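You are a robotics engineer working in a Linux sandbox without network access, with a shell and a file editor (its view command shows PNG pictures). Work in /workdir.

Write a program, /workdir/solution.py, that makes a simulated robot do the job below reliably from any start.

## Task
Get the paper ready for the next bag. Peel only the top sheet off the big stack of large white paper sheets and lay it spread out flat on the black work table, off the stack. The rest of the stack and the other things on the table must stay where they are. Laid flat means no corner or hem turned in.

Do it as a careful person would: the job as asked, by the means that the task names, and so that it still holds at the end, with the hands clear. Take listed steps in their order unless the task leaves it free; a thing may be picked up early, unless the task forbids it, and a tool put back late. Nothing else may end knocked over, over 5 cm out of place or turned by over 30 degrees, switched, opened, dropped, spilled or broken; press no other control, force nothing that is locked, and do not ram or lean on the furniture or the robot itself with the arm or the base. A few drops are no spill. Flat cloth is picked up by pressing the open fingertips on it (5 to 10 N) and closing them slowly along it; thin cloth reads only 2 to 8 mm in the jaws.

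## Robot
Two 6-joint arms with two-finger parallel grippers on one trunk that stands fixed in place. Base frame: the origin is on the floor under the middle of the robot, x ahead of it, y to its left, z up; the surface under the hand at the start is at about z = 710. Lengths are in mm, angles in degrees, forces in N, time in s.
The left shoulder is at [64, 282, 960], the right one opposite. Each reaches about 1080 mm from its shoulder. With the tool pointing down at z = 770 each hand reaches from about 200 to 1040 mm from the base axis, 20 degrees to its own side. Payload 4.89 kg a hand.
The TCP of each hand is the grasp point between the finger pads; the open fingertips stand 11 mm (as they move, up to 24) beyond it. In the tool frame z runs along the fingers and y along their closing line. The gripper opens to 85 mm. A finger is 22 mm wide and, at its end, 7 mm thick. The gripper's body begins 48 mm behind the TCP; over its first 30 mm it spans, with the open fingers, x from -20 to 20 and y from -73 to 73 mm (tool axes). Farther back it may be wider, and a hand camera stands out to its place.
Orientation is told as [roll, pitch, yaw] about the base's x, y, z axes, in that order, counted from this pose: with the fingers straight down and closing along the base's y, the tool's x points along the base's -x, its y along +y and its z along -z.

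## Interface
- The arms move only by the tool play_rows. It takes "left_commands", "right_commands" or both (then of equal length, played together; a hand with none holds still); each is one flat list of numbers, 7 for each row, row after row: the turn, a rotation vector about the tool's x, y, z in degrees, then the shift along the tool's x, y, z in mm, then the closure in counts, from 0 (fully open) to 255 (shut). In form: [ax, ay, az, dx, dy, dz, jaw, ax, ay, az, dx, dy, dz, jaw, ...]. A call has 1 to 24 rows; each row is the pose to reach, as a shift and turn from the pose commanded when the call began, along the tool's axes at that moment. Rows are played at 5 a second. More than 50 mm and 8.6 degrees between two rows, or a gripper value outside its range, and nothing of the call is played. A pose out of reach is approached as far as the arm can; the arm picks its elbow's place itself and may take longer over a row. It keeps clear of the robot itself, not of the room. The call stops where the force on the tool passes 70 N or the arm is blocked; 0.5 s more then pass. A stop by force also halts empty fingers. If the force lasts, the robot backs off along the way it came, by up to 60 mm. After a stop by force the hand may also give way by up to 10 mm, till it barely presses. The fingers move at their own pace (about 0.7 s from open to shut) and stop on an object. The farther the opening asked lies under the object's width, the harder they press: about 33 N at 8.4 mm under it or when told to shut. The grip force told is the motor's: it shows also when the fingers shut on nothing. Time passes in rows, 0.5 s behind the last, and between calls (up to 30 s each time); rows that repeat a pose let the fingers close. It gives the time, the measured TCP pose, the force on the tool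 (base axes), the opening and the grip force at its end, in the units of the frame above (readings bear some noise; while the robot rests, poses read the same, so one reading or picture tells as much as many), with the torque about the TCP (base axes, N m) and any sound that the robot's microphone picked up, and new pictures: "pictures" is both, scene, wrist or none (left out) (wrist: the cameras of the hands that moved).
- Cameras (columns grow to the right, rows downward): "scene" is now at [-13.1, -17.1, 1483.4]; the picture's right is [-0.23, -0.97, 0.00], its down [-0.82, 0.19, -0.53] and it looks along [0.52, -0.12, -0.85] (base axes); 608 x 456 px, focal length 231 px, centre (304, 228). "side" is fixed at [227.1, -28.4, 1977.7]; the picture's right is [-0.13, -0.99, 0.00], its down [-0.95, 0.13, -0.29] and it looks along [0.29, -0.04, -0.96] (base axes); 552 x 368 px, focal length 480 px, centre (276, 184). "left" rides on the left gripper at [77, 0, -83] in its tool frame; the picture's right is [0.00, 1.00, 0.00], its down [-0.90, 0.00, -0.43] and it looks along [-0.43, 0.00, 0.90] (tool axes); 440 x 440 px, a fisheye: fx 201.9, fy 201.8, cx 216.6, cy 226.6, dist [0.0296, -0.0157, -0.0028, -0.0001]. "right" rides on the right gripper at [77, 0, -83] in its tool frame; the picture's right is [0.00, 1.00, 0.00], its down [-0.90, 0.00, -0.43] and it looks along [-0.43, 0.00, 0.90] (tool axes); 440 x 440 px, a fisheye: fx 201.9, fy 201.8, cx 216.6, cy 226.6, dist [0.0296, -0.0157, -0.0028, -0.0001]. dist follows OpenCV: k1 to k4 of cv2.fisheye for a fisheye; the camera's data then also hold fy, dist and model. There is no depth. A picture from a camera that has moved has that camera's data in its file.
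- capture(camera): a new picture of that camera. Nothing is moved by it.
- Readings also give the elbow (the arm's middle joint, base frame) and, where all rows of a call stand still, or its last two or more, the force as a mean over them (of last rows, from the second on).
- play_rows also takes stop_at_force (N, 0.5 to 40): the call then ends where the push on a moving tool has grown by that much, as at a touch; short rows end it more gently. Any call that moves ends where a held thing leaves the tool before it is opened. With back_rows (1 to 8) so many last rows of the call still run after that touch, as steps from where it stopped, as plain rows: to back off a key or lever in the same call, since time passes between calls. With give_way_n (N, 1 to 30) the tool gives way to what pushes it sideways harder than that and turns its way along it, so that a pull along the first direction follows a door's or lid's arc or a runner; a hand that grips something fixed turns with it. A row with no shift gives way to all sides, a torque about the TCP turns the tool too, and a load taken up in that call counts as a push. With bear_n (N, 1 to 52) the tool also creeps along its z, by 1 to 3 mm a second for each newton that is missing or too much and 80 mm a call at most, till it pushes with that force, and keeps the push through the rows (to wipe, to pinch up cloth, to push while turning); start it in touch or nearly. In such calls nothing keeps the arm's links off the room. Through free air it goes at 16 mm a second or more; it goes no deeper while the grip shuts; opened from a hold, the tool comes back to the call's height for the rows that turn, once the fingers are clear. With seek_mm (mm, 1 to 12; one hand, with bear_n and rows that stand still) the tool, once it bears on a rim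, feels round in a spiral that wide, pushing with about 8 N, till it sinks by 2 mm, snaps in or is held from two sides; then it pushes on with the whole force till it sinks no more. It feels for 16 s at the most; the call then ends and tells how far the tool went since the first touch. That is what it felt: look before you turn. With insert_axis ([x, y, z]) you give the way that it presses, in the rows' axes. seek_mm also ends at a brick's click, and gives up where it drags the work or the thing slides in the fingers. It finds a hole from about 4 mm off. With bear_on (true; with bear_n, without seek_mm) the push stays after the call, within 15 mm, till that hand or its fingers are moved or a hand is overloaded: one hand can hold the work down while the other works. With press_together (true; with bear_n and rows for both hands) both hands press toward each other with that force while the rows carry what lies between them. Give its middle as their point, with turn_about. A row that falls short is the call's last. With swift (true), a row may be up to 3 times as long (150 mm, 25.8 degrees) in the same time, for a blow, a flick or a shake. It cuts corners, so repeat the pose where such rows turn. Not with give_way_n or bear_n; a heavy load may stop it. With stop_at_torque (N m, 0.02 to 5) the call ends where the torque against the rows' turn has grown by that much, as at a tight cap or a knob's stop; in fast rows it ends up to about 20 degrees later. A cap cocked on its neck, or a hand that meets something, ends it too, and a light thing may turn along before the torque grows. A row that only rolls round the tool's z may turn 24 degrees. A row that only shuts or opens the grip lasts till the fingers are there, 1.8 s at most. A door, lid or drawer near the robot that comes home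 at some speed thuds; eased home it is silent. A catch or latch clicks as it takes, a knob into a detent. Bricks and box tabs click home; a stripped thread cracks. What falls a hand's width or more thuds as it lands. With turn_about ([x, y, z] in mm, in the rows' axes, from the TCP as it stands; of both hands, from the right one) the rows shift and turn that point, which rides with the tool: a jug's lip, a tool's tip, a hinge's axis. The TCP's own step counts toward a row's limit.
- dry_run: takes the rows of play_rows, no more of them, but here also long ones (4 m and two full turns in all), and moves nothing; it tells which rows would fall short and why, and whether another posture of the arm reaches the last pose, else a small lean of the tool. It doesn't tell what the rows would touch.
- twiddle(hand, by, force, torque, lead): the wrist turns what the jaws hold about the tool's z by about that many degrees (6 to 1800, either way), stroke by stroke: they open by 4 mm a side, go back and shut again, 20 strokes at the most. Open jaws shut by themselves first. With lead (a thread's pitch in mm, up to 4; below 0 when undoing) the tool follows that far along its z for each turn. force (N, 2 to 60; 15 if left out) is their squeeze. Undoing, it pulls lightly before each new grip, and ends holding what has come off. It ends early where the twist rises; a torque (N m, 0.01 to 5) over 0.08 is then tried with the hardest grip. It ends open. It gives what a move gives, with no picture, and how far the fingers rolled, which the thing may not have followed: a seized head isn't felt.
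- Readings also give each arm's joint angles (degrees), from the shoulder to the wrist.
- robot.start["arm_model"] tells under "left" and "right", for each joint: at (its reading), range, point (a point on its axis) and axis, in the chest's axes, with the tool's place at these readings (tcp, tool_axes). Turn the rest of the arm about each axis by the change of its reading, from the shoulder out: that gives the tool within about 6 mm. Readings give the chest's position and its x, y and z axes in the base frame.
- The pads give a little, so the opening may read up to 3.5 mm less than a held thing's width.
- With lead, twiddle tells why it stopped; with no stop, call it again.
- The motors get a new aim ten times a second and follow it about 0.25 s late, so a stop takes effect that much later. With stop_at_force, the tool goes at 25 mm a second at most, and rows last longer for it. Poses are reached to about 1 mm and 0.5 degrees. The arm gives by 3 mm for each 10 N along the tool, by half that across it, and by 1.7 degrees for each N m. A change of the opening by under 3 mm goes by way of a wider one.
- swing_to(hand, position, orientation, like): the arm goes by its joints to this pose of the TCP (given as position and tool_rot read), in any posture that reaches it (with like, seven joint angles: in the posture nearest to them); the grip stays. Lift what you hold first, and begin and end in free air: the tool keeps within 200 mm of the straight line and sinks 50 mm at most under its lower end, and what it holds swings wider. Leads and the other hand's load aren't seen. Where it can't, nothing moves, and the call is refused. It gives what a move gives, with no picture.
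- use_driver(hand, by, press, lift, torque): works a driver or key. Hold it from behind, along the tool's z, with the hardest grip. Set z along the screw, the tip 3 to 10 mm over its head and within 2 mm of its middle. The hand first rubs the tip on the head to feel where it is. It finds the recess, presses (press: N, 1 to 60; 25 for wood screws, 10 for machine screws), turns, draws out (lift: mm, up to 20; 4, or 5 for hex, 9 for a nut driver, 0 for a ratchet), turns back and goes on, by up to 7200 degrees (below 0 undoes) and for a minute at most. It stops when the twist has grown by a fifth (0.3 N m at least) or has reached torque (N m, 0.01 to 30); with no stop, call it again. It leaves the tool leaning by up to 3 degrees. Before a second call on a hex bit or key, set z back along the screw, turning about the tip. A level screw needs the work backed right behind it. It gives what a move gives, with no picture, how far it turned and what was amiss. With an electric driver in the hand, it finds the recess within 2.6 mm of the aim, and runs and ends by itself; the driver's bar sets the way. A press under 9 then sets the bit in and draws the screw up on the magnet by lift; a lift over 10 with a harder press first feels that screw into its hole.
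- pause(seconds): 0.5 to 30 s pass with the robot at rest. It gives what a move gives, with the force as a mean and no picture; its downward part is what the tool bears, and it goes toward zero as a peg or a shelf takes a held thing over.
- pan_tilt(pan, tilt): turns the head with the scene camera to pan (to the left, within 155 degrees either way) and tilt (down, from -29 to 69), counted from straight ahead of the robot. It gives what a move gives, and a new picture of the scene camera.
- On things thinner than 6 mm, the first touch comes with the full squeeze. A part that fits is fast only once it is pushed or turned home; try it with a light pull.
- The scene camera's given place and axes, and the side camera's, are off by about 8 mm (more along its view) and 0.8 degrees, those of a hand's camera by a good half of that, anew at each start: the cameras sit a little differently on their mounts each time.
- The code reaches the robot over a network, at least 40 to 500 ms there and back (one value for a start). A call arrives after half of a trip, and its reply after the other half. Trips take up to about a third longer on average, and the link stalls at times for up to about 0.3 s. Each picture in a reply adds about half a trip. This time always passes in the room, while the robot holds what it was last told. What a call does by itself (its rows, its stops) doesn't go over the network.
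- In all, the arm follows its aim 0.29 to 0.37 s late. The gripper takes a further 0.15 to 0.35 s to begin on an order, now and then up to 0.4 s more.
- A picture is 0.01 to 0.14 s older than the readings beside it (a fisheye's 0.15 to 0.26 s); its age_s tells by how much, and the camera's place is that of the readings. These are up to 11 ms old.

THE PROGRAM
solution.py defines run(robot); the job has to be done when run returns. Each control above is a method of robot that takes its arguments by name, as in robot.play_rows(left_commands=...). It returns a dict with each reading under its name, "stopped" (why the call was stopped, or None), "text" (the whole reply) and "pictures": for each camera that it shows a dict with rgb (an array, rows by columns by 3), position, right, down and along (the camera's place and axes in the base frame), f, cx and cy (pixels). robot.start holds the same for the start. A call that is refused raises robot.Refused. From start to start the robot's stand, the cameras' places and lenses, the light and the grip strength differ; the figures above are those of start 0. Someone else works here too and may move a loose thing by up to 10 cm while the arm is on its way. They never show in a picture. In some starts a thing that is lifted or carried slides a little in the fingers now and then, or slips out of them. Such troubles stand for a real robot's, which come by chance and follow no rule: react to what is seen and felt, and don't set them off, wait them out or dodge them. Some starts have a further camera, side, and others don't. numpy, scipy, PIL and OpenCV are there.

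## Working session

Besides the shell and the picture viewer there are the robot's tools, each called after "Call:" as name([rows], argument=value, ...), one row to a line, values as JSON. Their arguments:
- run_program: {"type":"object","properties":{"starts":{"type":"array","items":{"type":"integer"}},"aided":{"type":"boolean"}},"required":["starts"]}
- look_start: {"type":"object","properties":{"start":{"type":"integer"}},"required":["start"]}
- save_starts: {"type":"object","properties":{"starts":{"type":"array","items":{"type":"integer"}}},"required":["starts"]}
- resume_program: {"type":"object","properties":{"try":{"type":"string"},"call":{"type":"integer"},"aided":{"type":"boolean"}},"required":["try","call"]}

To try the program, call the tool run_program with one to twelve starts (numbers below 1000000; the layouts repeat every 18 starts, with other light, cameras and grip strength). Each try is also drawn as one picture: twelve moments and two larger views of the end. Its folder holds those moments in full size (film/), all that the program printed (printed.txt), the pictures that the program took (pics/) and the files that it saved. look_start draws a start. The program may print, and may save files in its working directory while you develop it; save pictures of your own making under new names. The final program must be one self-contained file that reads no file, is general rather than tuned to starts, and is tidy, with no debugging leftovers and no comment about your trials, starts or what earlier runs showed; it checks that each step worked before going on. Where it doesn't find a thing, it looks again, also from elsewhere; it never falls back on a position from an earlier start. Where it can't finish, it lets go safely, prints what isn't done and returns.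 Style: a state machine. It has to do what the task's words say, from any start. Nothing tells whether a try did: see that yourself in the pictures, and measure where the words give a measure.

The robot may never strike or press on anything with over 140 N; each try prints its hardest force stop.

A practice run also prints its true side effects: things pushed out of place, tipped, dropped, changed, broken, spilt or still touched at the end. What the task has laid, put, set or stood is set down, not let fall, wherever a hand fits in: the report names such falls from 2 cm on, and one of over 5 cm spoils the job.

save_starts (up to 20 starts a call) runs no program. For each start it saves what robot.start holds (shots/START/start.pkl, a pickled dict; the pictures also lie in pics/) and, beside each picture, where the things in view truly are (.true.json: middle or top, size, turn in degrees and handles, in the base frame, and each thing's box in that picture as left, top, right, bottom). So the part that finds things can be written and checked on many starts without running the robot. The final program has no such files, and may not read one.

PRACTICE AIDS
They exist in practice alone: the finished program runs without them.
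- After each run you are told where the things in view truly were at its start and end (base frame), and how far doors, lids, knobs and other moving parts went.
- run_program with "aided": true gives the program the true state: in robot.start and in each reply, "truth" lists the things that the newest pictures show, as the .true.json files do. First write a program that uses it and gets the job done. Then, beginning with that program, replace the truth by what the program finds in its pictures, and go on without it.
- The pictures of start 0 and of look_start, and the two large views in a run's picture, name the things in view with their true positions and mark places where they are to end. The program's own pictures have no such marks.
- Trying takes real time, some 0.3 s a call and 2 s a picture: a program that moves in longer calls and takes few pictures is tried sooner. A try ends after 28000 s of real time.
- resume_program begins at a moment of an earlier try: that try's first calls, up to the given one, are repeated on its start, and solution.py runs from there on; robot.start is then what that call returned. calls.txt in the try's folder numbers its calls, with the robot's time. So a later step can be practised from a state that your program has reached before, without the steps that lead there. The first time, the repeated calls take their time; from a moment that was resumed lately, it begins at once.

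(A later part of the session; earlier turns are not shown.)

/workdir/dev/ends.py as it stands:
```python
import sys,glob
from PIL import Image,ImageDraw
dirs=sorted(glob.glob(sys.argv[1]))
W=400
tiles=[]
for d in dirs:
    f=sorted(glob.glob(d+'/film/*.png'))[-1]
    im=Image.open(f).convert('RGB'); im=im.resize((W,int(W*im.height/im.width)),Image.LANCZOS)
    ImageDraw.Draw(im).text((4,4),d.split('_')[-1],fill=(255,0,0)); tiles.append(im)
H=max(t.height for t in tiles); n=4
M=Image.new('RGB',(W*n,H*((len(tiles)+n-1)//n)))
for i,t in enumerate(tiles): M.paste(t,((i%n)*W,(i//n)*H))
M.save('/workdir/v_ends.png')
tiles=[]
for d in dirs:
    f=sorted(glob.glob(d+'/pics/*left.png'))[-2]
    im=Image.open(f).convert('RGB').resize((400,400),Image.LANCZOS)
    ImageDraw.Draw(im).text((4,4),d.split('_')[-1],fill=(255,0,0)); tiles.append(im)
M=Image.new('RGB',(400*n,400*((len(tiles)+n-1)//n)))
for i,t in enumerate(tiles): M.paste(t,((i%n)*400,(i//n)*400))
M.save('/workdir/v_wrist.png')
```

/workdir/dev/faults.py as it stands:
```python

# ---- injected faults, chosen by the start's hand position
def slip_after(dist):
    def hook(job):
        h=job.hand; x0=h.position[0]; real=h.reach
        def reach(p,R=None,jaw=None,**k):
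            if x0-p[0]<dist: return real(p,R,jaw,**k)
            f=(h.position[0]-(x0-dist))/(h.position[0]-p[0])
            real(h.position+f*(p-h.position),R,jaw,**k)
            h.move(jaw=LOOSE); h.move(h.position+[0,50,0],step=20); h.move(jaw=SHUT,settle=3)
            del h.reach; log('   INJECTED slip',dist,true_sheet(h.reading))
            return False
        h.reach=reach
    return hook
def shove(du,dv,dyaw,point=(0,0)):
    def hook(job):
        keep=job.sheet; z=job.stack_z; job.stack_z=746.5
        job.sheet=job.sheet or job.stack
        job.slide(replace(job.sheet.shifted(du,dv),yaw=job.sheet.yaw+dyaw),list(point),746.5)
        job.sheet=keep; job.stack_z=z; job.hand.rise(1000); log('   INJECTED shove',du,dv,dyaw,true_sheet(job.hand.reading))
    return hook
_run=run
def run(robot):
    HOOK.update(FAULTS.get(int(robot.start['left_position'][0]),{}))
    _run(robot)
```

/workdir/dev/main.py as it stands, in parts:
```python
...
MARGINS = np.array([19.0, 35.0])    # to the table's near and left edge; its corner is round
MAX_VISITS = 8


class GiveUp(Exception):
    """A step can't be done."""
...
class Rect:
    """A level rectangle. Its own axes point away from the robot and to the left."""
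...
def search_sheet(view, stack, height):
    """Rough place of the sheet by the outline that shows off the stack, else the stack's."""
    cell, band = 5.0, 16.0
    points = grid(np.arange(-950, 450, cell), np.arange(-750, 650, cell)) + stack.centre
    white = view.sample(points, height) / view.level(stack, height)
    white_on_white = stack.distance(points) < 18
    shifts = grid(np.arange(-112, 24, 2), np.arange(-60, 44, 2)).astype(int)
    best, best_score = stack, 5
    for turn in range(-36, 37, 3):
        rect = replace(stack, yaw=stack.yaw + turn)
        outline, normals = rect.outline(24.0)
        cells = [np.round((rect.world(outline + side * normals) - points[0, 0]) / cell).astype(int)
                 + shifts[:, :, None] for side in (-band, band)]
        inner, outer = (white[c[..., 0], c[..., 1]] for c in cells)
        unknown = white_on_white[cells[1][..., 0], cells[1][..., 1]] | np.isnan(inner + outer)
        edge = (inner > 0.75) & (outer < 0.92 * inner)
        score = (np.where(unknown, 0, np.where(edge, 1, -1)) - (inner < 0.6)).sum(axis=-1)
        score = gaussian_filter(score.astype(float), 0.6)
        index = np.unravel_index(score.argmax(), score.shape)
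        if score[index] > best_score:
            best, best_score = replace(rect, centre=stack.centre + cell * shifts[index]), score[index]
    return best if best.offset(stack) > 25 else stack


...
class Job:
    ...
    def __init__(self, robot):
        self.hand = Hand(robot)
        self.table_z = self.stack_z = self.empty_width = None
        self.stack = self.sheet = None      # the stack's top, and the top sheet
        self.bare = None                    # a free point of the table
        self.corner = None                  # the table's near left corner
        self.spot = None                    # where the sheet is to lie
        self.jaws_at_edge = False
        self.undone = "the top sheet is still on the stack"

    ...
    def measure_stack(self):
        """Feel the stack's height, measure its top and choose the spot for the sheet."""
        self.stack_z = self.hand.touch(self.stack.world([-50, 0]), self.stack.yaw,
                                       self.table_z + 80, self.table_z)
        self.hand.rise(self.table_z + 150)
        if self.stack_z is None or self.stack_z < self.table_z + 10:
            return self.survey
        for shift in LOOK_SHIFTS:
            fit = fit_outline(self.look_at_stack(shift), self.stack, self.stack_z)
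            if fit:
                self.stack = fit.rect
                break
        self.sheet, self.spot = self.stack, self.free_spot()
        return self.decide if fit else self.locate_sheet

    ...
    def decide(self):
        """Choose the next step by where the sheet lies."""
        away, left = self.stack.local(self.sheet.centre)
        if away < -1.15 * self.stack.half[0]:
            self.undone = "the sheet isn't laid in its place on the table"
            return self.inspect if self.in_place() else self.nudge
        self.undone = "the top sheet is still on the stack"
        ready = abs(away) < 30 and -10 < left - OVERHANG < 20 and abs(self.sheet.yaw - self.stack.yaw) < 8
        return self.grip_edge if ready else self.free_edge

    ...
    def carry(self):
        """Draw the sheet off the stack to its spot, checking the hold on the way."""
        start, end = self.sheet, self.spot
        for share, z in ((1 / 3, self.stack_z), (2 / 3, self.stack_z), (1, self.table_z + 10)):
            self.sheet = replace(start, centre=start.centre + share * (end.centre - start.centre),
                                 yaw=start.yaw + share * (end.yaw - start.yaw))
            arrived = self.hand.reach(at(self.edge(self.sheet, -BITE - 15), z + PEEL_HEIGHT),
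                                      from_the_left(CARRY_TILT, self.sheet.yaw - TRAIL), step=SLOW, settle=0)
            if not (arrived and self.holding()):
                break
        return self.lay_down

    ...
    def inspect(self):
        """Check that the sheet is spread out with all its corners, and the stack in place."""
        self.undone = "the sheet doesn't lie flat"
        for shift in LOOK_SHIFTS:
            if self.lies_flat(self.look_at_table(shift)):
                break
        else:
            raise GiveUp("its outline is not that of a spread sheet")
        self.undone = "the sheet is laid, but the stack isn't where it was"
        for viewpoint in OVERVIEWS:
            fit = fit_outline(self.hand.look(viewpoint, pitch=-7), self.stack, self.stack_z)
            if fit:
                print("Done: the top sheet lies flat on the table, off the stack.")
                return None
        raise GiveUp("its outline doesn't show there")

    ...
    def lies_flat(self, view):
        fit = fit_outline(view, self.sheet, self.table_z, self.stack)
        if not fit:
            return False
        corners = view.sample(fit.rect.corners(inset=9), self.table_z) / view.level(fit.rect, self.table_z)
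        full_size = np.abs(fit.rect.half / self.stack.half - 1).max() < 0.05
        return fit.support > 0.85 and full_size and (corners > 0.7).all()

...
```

View /workdir/v_ends.png

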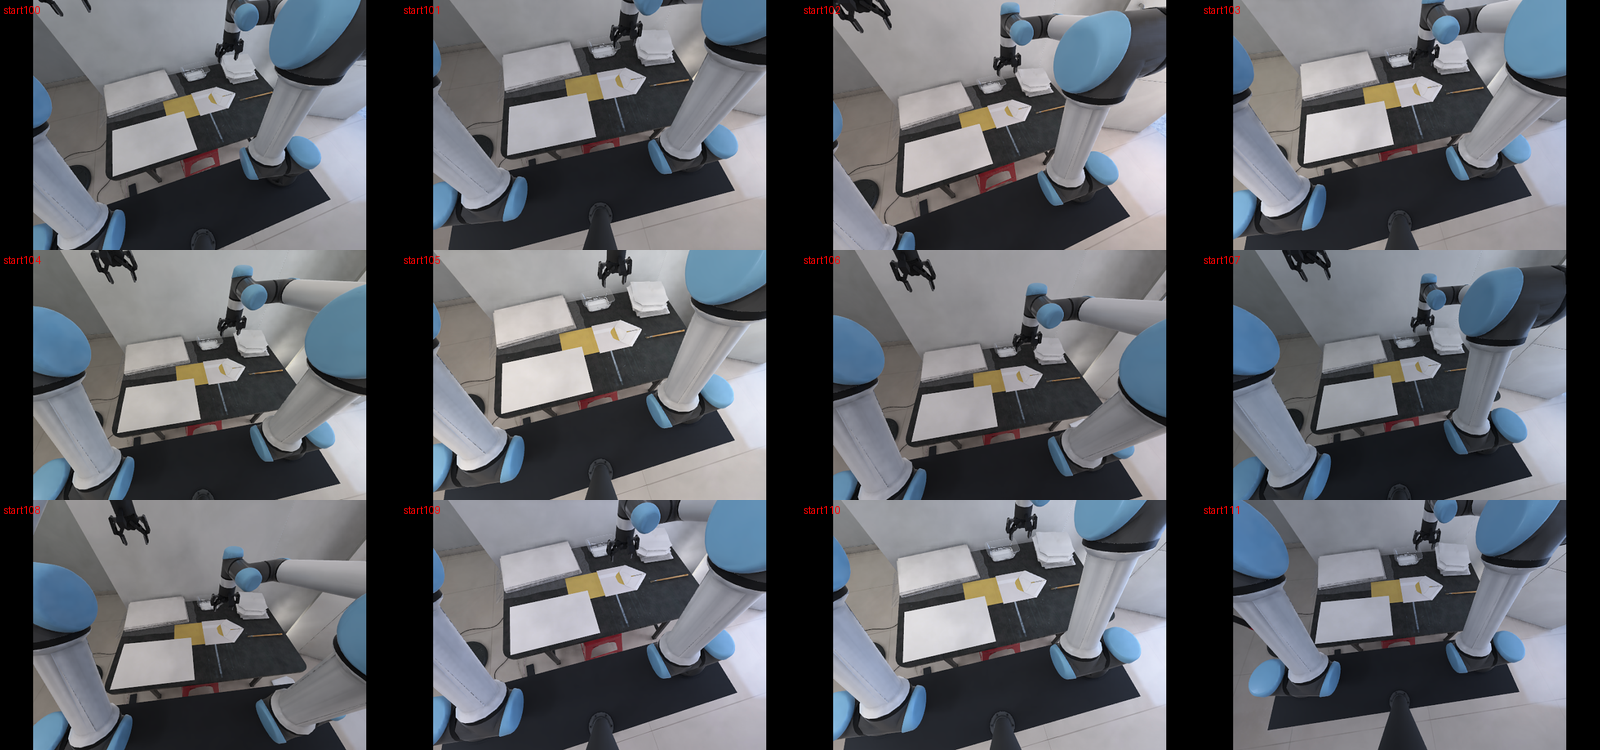

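View /workdir/v_wrist.png

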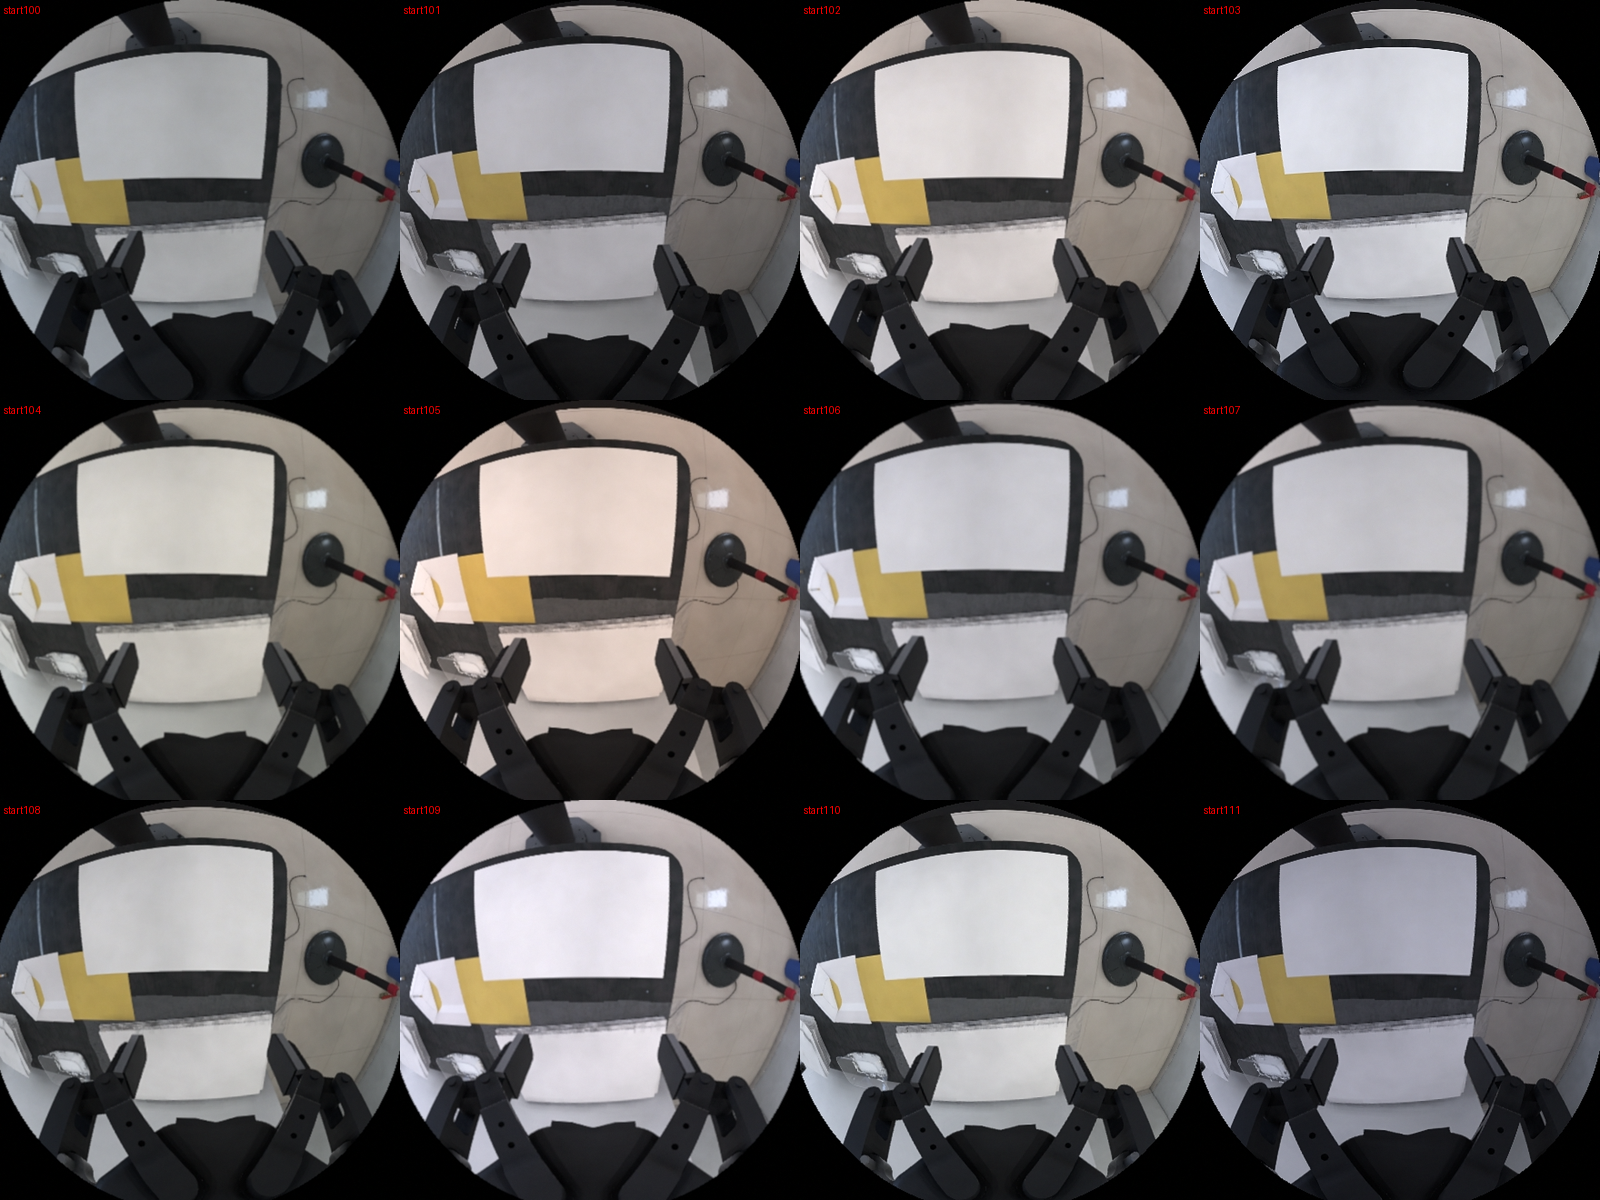

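```bash
cd /workdir && sed -i 's/np.arange(-950, 450, cell), np.arange(-750, 650, cell)/np.arange(-1000, 550, cell), np.arange(-750, 650, cell)/' dev/main.py && cat > dev/f2.py <<'EOF'

def early(du,dv,dyaw,point=(-30,60)):
    def hook(job):
        t=[t for t in job.hand.reading['truth'] if t['name']=='paper sheet'][0]
        job.stack=Rect(np.array(t['corners']).mean(0)[:2],5.0,np.array([149.,234.]))
        shove(du,dv,dyaw,point)(job); job.stack=None
    return hook
def giveup(job):
    h=job.hand; real=h.reach; n=[0]
    def reach(*a,**k):
        n[0]+=1
        if n[0]==3: del h.reach; raise GiveUp('injected')
        return real(*a,**k)
    h.reach=reach
FAULTS={652:{'carry':giveup},657:{'free_edge':shove(0,-90,-6,(-30,100))},540:{'measure_stack':shove(-70,-60,8,(30,0))},
693:{'survey':early(-60,70,0)},669:{'survey':early(0,-80,0,(-30,100))},728:{'survey':early(-90,0,10,(20,60))}}
EOF
cat dev/main.py dev/dbg.py dev/faults.py dev/f2.py > solution.py
```

```text
(no output)
```

Call:
run_program(starts=[0,1,2,3,4,5], aided=true)

```text
start 0: the program ran to its end; ended at 90 s after 38 calls; force stops 0; side effects: none; picture: runs/011_start0/film.png
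truly, at the start (base frame, mm): paper sheet middle [848.0, 258.0, 747.0]; black work table top [609.0, -100.0, 710.0], turned -90.0 degrees; unfinished paper bag middle [598.0, -235.0, 712.0]; clear plastic wrap middle [742.0, 261.0, 707.0]; wad of paper middle [841.0, 263.0, 737.0], turned -84.0 degrees; wad of paper middle [847.0, 257.0, 743.0], turned -85.0 degrees; wad of paper middle [844.0, 257.0, 730.0], turned -85.0 degrees; wad of paper middle [839.0, 262.0, 723.0], turned -84.0 degrees; wrapped wad of paper middle [842.0, 244.0, 714.0], turned -85.0 degrees; paper bag middle [772.0, -498.0, 790.0]; yellow card former middle [598.0, -108.0, 711.0], turned 0.0 degrees; paper bag middle [828.0, -507.0, 786.0], turned 83.0 degrees; paper bag middle [817.0, -505.0, 769.0], turned 81.0 degrees; paper bag middle [808.0, -528.0, 793.0]; paper bag middle [825.0, -513.0, 780.0], turned 84.0 degrees; paper bag middle [829.0, -512.0, 774.0], turned 83.0 degrees
truly, at the end (base frame, mm): paper sheet middle [545.0, 259.0, 714.0]; black work table top [609.0, -100.0, 710.0], turned -90.0 degrees; unfinished paper bag middle [598.0, -235.0, 712.0]; paper bag middle [772.0, -498.0, 790.0]; yellow card former middle [598.0, -108.0, 711.0], turned 0.0 degrees; paper bag middle [828.0, -507.0, 786.0], turned 83.0 degrees; paper bag middle [817.0, -505.0, 769.0], turned 81.0 degrees; paper bag middle [808.0, -528.0, 793.0]; paper bag middle [825.0, -513.0, 780.0], turned 84.0 degrees; paper bag middle [829.0, -512.0, 774.0], turned 83.0 degrees; clear paste tub middle [884.0, -188.0, 745.0], turned -88.0 degrees; paper bag middle [820.0, -517.0, 758.0], turned 82.0 degrees; bamboo paste brush middle [518.0, -535.0, 715.0], turned 88.0 degrees; paper bag middle [814.0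, -527.0, 746.0], turned 86.0 degrees; paper bag middle [812.0, -530.0, 741.0], turned 85.0 degrees; paper bag middle [810.0, -529.0, 735.0], turned 84.0 degrees
Not done: the top sheet is still on the stack (injected).

start 1: the program ran to its end; ended at 136 s after 63 calls; force stops 0; side effects: none; picture: runs/011_start1/film.png
truly, at the start (base frame, mm): paper sheet middle [898.0, 158.0, 747.0]; black work table top [659.0, -200.0, 710.0], turned -90.0 degrees; unfinished paper bag middle [648.0, -335.0, 712.0]; clear plastic wrap middle [792.0, 161.0, 707.0]; yellow card former middle [648.0, -207.0, 711.0], turned 0.0 degrees; wad of paper middle [897.0, 157.0, 743.0], turned -85.0 degrees; wad of paper middle [891.0, 163.0, 737.0], turned -84.0 degrees; wad of paper middle [894.0, 157.0, 730.0], turned -85.0 degrees; wad of paper middle [889.0, 162.0, 723.0], turned -84.0 degrees; paper bag middle [822.0, -598.0, 790.0]; wrapped wad of paper middle [891.0, 144.0, 714.0], turned -85.0 degrees; clear paste tub middle [934.0, -288.0, 745.0], turned -88.0 degrees; paper bag middle [878.0, -607.0, 786.0], turned 83.0 degrees; paper bag middle [867.0, -605.0, 769.0], turned 81.0 degrees; paper bag middle [858.0, -628.0, 793.0]; paper bag middle [875.0, -613.0, 780.0], turned 84.0 degrees
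truly, at the end (base frame, mm): paper sheet middle [464.0, 128.0, 710.0]; black work table top [659.0, -200.0, 710.0], turned -90.0 degrees; unfinished paper bag middle [648.0, -335.0, 712.0]; yellow card former middle [648.0, -207.0, 711.0], turned 0.0 degrees; paper bag middle [822.0, -598.0, 790.0]; clear paste tub middle [934.0, -288.0, 745.0], turned -88.0 degrees; paper bag middle [878.0, -607.0, 786.0], turned 83.0 degrees; paper bag middle [867.0, -605.0, 769.0], turned 81.0 degrees; paper bag middle [858.0, -628.0, 793.0]; paper bag middle [879.0, -612.0, 774.0], turned 83.0 degrees; paper bag middle [864.0, -627.0, 746.0], turned 86.0 degrees; paper bag middle [862.0, -630.0, 741.0], turned 85.0 degrees; paper bag middle [860.0, -629.0, 735.0], turned 84.0 degrees; bamboo paste brush middle [568.0, -635.0, 715.0], turned 88.0 degrees; paper bag middle [858.0, -632.0, 730.0], turned 84.0 degrees; paper bag middle [860.0, -643.0, 724.0], turned 87.0 degrees
Done: the top sheet lies flat on the table, off the stack.

start 2: the program ran to its end; ended at 153 s after 75 calls; force stops 0; side effects: none; picture: runs/011_start2/film.png
truly, at the start (base frame, mm): paper sheet middle [848.0, 208.0, 747.0]; black work table top [609.0, -150.0, 710.0], turned -90.0 degrees; unfinished paper bag middle [598.0, -285.0, 712.0]; clear plastic wrap middle [742.0, 211.0, 707.0]; yellow card former middle [598.0, -158.0, 711.0], turned 0.0 degrees; wad of paper middle [847.0, 207.0, 743.0], turned -85.0 degrees; wad of paper middle [841.0, 213.0, 737.0], turned -84.0 degrees; paper bag middle [772.0, -548.0, 790.0]; wad of paper middle [844.0, 207.0, 730.0], turned -85.0 degrees; wad of paper middle [839.0, 212.0, 723.0], turned -84.0 degrees; clear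 paste tub middle [884.0, -238.0, 745.0], turned -88.0 degrees; wrapped wad of paper middle [842.0, 194.0, 714.0], turned -85.0 degrees; paper bag middle [828.0, -557.0, 786.0], turned 83.0 degrees; paper bag middle [817.0, -555.0, 769.0], turned 81.0 degrees; paper bag middle [808.0, -578.0, 793.0]; paper bag middle [825.0, -563.0, 780.0], turned 84.0 degrees
truly, at the end (base frame, mm): paper sheet middle [420.0, 181.0, 710.0]; black work table top [609.0, -150.0, 710.0], turned -90.0 degrees; unfinished paper bag middle [598.0, -285.0, 712.0]; yellow card former middle [598.0, -158.0, 711.0], turned 0.0 degrees; paper bag middle [772.0, -548.0, 790.0]; clear paste tub middle [884.0, -238.0, 745.0], turned -88.0 degrees; clear plastic wrap middle [742.0, 211.0, 707.0]; paper bag middle [828.0, -557.0, 786.0], turned 83.0 degrees; paper bag middle [817.0, -555.0, 769.0], turned 81.0 degrees; paper bag middle [808.0, -578.0, 793.0]; paper bag middle [825.0, -563.0, 780.0], turned 84.0 degrees; paper bag middle [829.0, -562.0, 774.0], turned 83.0 degrees; paper bag middle [815.0, -565.0, 763.0], turned 83.0 degrees; paper bag middle [820.0, -567.0, 758.0], turned 82.0 degrees
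Not done: the sheet doesn't lie flat (its outline is not that of a spread sheet).

start 3: the program ran to its end; ended at 55 s after 24 calls; force stops 0; side effects: none; picture: runs/011_start3/film.png
truly, at the start (base frame, mm): paper sheet middle [848.0, 258.0, 747.0]; black work table top [609.0, -100.0, 710.0], turned -90.0 degrees; unfinished paper bag middle [598.0, -235.0, 712.0]; clear plastic wrap middle [742.0, 261.0, 707.0]; wad of paper middle [841.0, 263.0, 737.0], turned -84.0 degrees; wad of paper middle [847.0, 257.0, 743.0], turned -85.0 degrees; wad of paper middle [844.0, 257.0, 730.0], turned -85.0 degrees; wad of paper middle [839.0, 262.0, 723.0], turned -84.0 degrees; yellow card former middle [598.0, -108.0, 711.0], turned 0.0 degrees; paper bag middle [772.0, -498.0, 790.0]; wrapped wad of paper middle [842.0, 244.0, 714.0], turned -85.0 degrees; bamboo paste brush middle [518.0, -535.0, 715.0], turned 88.0 degrees; paper bag middle [828.0, -507.0, 786.0], turned 83.0 degrees; paper bag middle [817.0, -505.0, 769.0], turned 81.0 degrees; paper bag middle [808.0, -528.0, 793.0]; paper bag middle [829.0, -512.0, 774.0], turned 83.0 degrees
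truly, at the end (base frame, mm): paper sheet middle [783.0, 322.0, 745.0]; black work table top [609.0, -100.0, 710.0], turned -90.0 degrees; unfinished paper bag middle [598.0, -235.0, 712.0]; wad of paper middle [847.0, 257.0, 743.0], turned -85.0 degrees; wad of paper middle [841.0, 263.0, 737.0], turned -84.0 degrees; yellow card former middle [598.0, -108.0, 711.0], turned 0.0 degrees; wad of paper middle [844.0, 257.0, 730.0], turned -85.0 degrees; wad of paper middle [839.0, 262.0, 723.0], turned -84.0 degrees; paper bag middle [772.0, -498.0, 790.0]; wrapped wad of paper middle [842.0, 244.0, 714.0], turned -85.0 degrees; clear plastic wrap middle [742.0, 261.0, 707.0]; bamboo paste brush middle [518.0, -535.0, 715.0], turned 88.0 degrees; paper bag middle [828.0, -507.0, 786.0], turned 83.0 degrees; paper bag middle [817.0, -505.0, 769.0], turned 81.0 degrees; paper bag middle [808.0, -528.0, 793.0]; clear paste tub middle [884.0, -188.0, 745.0], turned -88.0 degrees
Not done: the top sheet is still on the stack (there is no room in front of the stack).

start 4: the program ran to its end; ended at 168 s after 77 calls; force stops 0; side effects: none; picture: runs/011_start4/film.png
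truly, at the start (base frame, mm): paper sheet middle [898.0, 158.0, 747.0]; black work table top [659.0, -200.0, 710.0], turned -90.0 degrees; clear plastic wrap middle [792.0, 161.0, 707.0]; unfinished paper bag middle [648.0, -335.0, 712.0]; wad of paper middle [891.0, 163.0, 737.0], turned -84.0 degrees; paper bag middle [822.0, -598.0, 790.0]; wad of paper middle [897.0, 157.0, 743.0], turned -85.0 degrees; wad of paper middle [894.0, 157.0, 730.0], turned -85.0 degrees; wad of paper middle [889.0, 162.0, 723.0], turned -84.0 degrees; wrapped wad of paper middle [892.0, 144.0, 714.0], turned -85.0 degrees; paper bag middle [878.0, -607.0, 786.0], turned 83.0 degrees; paper bag middle [858.0, -628.0, 793.0]; paper bag middle [867.0, -605.0, 769.0], turned 81.0 degrees; paper bag middle [875.0, -613.0, 780.0], turned 84.0 degrees; yellow card former middle [648.0, -208.0, 711.0], turned 0.0 degrees; paper bag middle [879.0, -612.0, 774.0], turned 83.0 degrees
truly, at the end (base frame, mm): paper sheet middle [463.0, 130.0, 710.0]; black work table top [659.0, -200.0, 710.0], turned -90.0 degrees; unfinished paper bag middle [648.0, -335.0, 712.0]; paper bag middle [822.0, -598.0, 790.0]; paper bag middle [878.0, -607.0, 786.0], turned 83.0 degrees; paper bag middle [858.0, -628.0, 793.0]; paper bag middle [867.0, -605.0, 769.0], turned 81.0 degrees; paper bag middle [875.0, -613.0, 780.0], turned 84.0 degrees; yellow card former middle [648.0, -208.0, 711.0], turned 0.0 degrees; paper bag middle [879.0, -612.0, 774.0], turned 83.0 degrees; paper bag middle [865.0, -615.0, 763.0], turned 83.0 degrees; paper bag middle [870.0, -617.0, 758.0], turned 82.0 degrees; clear paste tub middle [934.0, -288.0, 745.0], turned -88.0 degrees; paper bag middle [864.0, -627.0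, 746.0], turned 86.0 degrees; paper bag middle [871.0, -629.0, 752.0], turned 86.0 degrees; paper bag middle [862.0, -630.0, 741.0], turned 85.0 degrees
Not done: the top sheet is still on the stack (the sheet's outline can't be made out).

start 5: the program ran to its end; ended at 33 s after 16 calls; force stops 0; side effects: none; picture: runs/011_start5/film.png
truly, at the start (base frame, mm): paper sheet middle [848.0, 208.0, 747.0]; black work table top [609.0, -150.0, 710.0], turned -90.0 degrees; wad of paper middle [847.0, 207.0, 743.0], turned -85.0 degrees; wad of paper middle [841.0, 213.0, 737.0], turned -84.0 degrees; clear plastic wrap middle [742.0, 211.0, 707.0]; wad of paper middle [844.0, 207.0, 730.0], turned -85.0 degrees; wad of paper middle [839.0, 212.0, 723.0], turned -84.0 degrees; wrapped wad of paper middle [842.0, 194.0, 714.0], turned -85.0 degrees; unfinished paper bag middle [598.0, -285.0, 712.0]; paper bag middle [772.0, -548.0, 790.0]; clear paste tub middle [884.0, -238.0, 745.0], turned -88.0 degrees; yellow card former middle [598.0, -158.0, 711.0], turned 0.0 degrees; paper bag middle [828.0, -557.0, 786.0], turned 83.0 degrees; paper bag middle [817.0, -555.0, 769.0], turned 81.0 degrees; paper bag middle [808.0, -578.0, 793.0]; paper bag middle [820.0, -567.0, 758.0], turned 82.0 degrees
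truly, at the end (base frame, mm): paper sheet middle [758.0, 199.0, 742.0]; black work table top [609.0, -150.0, 710.0], turned -90.0 degrees; unfinished paper bag middle [598.0, -285.0, 712.0]; paper bag middle [772.0, -548.0, 790.0]; clear paste tub middle [884.0, -238.0, 745.0], turned -88.0 degrees; yellow card former middle [598.0, -158.0, 711.0], turned 0.0 degrees; paper bag middle [828.0, -557.0, 786.0], turned 83.0 degrees; paper bag middle [817.0, -555.0, 769.0], turned 81.0 degrees; paper bag middle [808.0, -578.0, 793.0]; paper bag middle [814.0, -577.0, 746.0], turned 86.0 degrees; paper bag middle [812.0, -580.0, 741.0], turned 85.0 degrees; paper bag middle [810.0, -579.0, 735.0], turned 84.0 degrees; paper bag middle [808.0, -582.0, 730.0], turned 84.0 degrees; paper bag middle [803.0, -597.0, 718.0], turned 86.0 degrees; bamboo paste brush middle [518.0, -585.0, 715.0], turned 88.0 degrees
Not done: the top sheet is still on the stack (no stack with free table in front of it is in sight).
```

```bash
cd /workdir && cp dev/main.py solution.py; for s in 2 3 4 5; do echo == $s; cut -c1-190 runs/011_start$s/log.txt; done; python3 dev/ends.py 'runs/011_start*'
```

```text
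== 2
      fit ('(842,211,5.3|308x469)', 0.96)
  5.5 survey        sheetNone TRUE(848,208,5.0) z[747, 747, 747, 747] top747 tcp[707, 200, 1287] w85.5 ('(842,211,5.3|308x469)', array([447.88193064, 249.38672251]))
 20.9 measure_table sheetNone TRUE(848,208,5.0) z[747, 747, 747, 747] top747 tcp[525, 247, 1046] w85.5 (np.float64(709.8), '(248,446,0.2|0x0)')
   INJECTED shove -70 -60 8 TRUE(784,143,12.2) z[745, 746, 710, 742] top748
      fit None
      fit None
      fit None
 57.8 measure_stack sheet(842,211,5.3|308x469) TRUE(784,143,12.2) z[745, 746, 710, 742] top748 tcp[829, 283, 1004] w85.5 746.7
      fit None
      fit None
      fit ('(802,158,11.0|308x444)', 0.91)
 74.0 locate_sheet  sheet(802,158,11.0|308x444) TRUE(784,143,12.2) z[745, 746, 710, 742] top748 tcp[808, 391, 1008] w85.5 
 89.9 free_edge     sheet(836,270,5.3|308x469) TRUE(816,257,7.1) z[746, 742, 744, 746] top746 tcp[797, 370, 816] w85.5 
      fit ('(818,254,7.1|288x469)', 1.0)
 92.4 locate_sheet  sheet(818,254,7.1|288x469) TRUE(816,257,7.1) z[746, 742, 744, 746] top746 tcp[847, 345, 1009] w85.5 
103.8 free_edge     sheet(836,270,5.3|308x469) TRUE(835,273,5.3) z[746, 738, 738, 746] top747 tcp[797, 371, 816] w85.5 
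      fit ('(836,268,5.3|286x469)', 1.0)
106.3 locate_sheet  sheet(836,268,5.3|286x469) TRUE(835,273,5.3) z[746, 738, 738, 746] top747 tcp[851, 344, 1008] w85.5 
      fit ('(836,270,5.7|286x469)', 1.0)
117.4 grip_edge     sheet(836,268,5.3|286x469) TRUE(834,272,5.4) z[746, 762, 762, 746] top768 tcp[815, 491, 763] w1.8 
119.5 peel          sheet(836,268,5.3|286x469) TRUE(835,268,5.3) z[746, 804, 806, 746] top811 tcp[816, 481, 805] w1.8 
133.6 carry         sheet(422,177,0.2|286x469) TRUE(423,174,1.2) z[711, 757, 788, 710] top788 tcp[421, 386, 775] w1.8 
137.3 lay_down      sheet(422,177,0.2|286x469) TRUE(420,178,0.2) z[711, 735, 750, 710] top750 tcp[421, 395, 743] w1.8 
144.1 let_go        sheet(422,177,0.2|286x469) TRUE(420,180,0.2) z[711, 710, 710, 710] top711 tcp[419, 454, 877] w13.5 
      fit ('(422,185,0.3|291x457)', 1.0)
147.2 locate_sheet  sheet(422,185,0.3|291x457) TRUE(420,180,0.2) z[711, 710, 710, 710] top711 tcp[525, 252, 1046] w85.4 
      fit ('(423,185,0.4|291x457)', 1.0)
      fit ('(421,187,0.4|291x456)', 1.0)
      fit ('(422,184,0.3|291x458)', 1.0)
== 3
   INJECTED shove -60 70 0 TRUE(784,322,5.5) z[746, 737, 740, 738] top747
      fit ('(814,282,5.3|361x545)', 0.86)
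 23.1 survey        sheetNone TRUE(784,322,5.5) z[746, 737, 740, 738] top747 tcp[705, 200, 1286] w85.3 ('(814,282,5.3|361x545)', array([447.24962903, 278.20174044]))
 39.2 measure_table sheetNone TRUE(784,322,5.5) z[746, 737, 740, 738] top747 tcp[524, 278, 1047] w85.3 (np.float64(709.9), '(237,496,-0.0|0x0)')
      fit ('(813,283,5.1|356x545)', 0.92)
== 4
   INJECTED shove 0 -80 0 TRUE(903,78,4.1) z[730, 746, 746, 731] top747
      fit ('(888,119,5.2|313x551)', 0.87)
 22.7 survey        sheetNone TRUE(903,78,4.1) z[730, 746, 746, 731] top747 tcp[705, 200, 1286] w85.3 ('(888,119,5.2|313x551)', array([468.28545191, 185.7110209 ]))
 38.5 measure_table sheetNone TRUE(903,78,4.1) z[730, 746, 746, 731] top747 tcp[544, 186, 1048] w85.3 (np.float64(709.8), '(282,398,0.2|0x0)')
      fit ('(893,124,5.4|306x539)', 0.88)
 54.3 measure_stack sheet(893,124,5.4|306x539) TRUE(902,78,4.1) z[730, 746, 746, 731] top747 tcp[896, 249, 1008] w85.3 746.8
 67.3 free_edge     sheet(887,183,5.4|306x539) TRUE(896,135,4.0) z[746, 746, 746, 746] top746 tcp[845, 319, 815] w85.3 
      fit None
      fit ('(885,123,5.3|309x539)', 0.62)
 73.2 locate_sheet  sheet(893,124,5.4|306x539) TRUE(896,135,4.0) z[746, 746, 746, 746] top746 tcp[707, 201, 1289] w85.3 
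 88.4 free_edge     sheet(887,183,5.4|306x539) TRUE(890,194,4.0) z[746, 745, 745, 746] top746 tcp[844, 320, 816] w85.3 
      fit ('(884,160,3.8|301x539)', 1.0)
 90.9 locate_sheet  sheet(884,160,3.8|301x539) TRUE(890,194,4.0) z[746, 745, 745, 746] top746 tcp[899, 258, 1008] w85.3 
102.4 free_edge     sheet(887,183,5.4|306x539) TRUE(891,220,5.4) z[746, 739, 740, 746] top747 tcp[844, 319, 817] w85.3 
      fit ('(885,184,4.9|299x539)', 1.0)
105.0 locate_sheet  sheet(885,184,4.9|299x539) TRUE(891,220,5.4) z[746, 739, 740, 746] top747 tcp[901, 257, 1008] w85.3 
      fit ('(890,187,5.5|299x539)', 1.0)
116.6 grip_edge     sheet(885,184,4.9|299x539) TRUE(892,220,5.3) z[746, 761, 760, 746] top767 tcp[862, 441, 763] w1.8 
118.7 peel          sheet(885,184,4.9|299x539) TRUE(892,217,5.2) z[746, 804, 800, 746] top808 tcp[863, 433, 803] w1.8 
133.4 carry         sheet(455,94,0.2|299x539) TRUE(467,125,1.8) z[711, 752, 785, 710] top785 tcp[453, 339, 774] w1.8 
137.2 lay_down      sheet(455,94,0.2|299x539) TRUE(463,128,0.4) z[711, 733, 750, 710] top750 tcp[454, 348, 744] w1.8 
143.9 let_go        sheet(455,94,0.2|299x539) TRUE(464,130,0.4) z[711, 710, 710, 710] top711 tcp[452, 407, 877] w13.5 
      fit None
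      fit None
      fit None
      fit None
== 5
   INJECTED shove -90 0 10 TRUE(759,200,14.7) z[746, 746, 710, 736] top748
```

View /workdir/v_wrist.png

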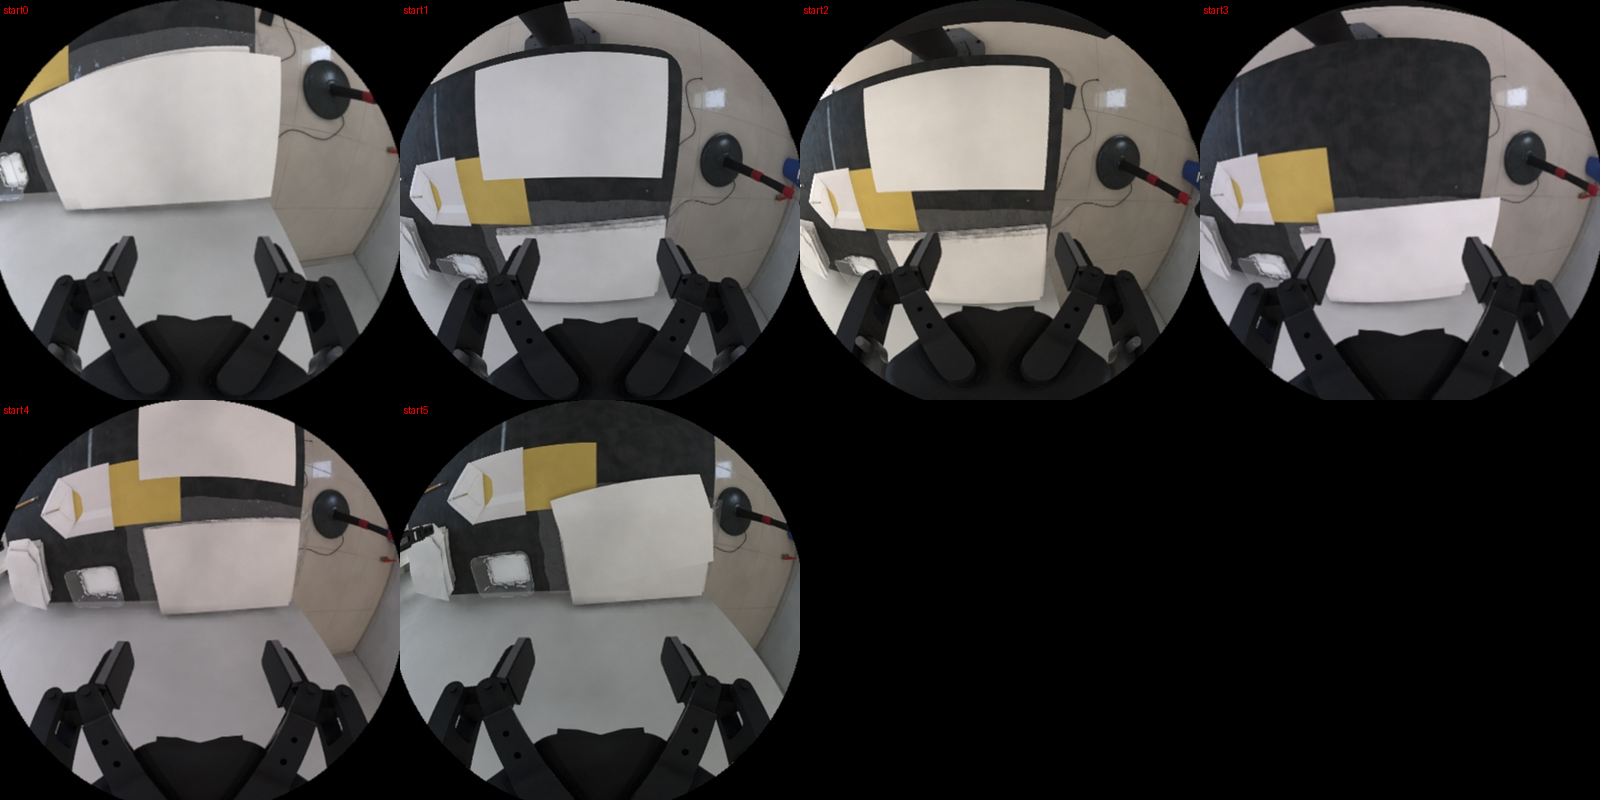

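```bash
cd /workdir && python3 - <<'EOF'
p='dev/main.py'
s=open(p).read()
s=s.replace("self.stack.half - 1).max() < 0.05","self.stack.half - 1).max() < 0.07")
s=s.replace('''        start, end = self.sheet, self.spot
''','''        self.undone = NOT_LAID
        start, end = self.sheet, self.spot
''')
s=s.replace('''self.undone = "the sheet isn't laid in its place on the table"''','self.undone = NOT_LAID')
s=s.replace('self.undone = "the top sheet is still on the stack"','self.undone = NOT_PEELED')
s=s.replace('''self.undone = "the sheet doesn't lie flat"''','self.undone = NOT_FLAT')
s=s.replace('''self.undone = "the sheet is laid, but the stack isn't where it was"''','self.undone = STACK_MOVED')
s=s.replace('''MAX_VISITS = 8
''','''
# The state machine, and what it reports if it can't finish.
MAX_VISITS = 8
NOT_PEELED = "the top sheet is still on the stack"
NOT_LAID = "the sheet isn't seen to lie in its place on the table"
NOT_FLAT = "the sheet isn't seen to lie flat"
STACK_MOVED = "the sheet is laid, but the stack isn't seen where it was"
''')
s=s.replace('"""Feel the stack\'s height, measure its top and choose the spot for the sheet."""','"""Feel the stack\'s height, measure its top and choose a spot for the sheet."""')
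open(p,'w').write(s)
EOF
cp dev/main.py solution.py && python3 -m pyflakes solution.py 2>/dev/null; python3 -c "import solution" && rm -rf __pycache__; awk 'length>115' solution.py; grep -n "undone" solution.py; grep -nE "open\(|truth|start[0-9]|debug" solution.py; wc -l solution.py
```

```text
367:        self.undone = NOT_PEELED
378:            print(f"Not done: {self.undone} ({reason}).")
440:            self.undone = NOT_LAID
442:        self.undone = NOT_PEELED
482:        self.undone = NOT_LAID
519:        self.undone = NOT_FLAT
525:        self.undone = STACK_MOVED
607 solution.py
```

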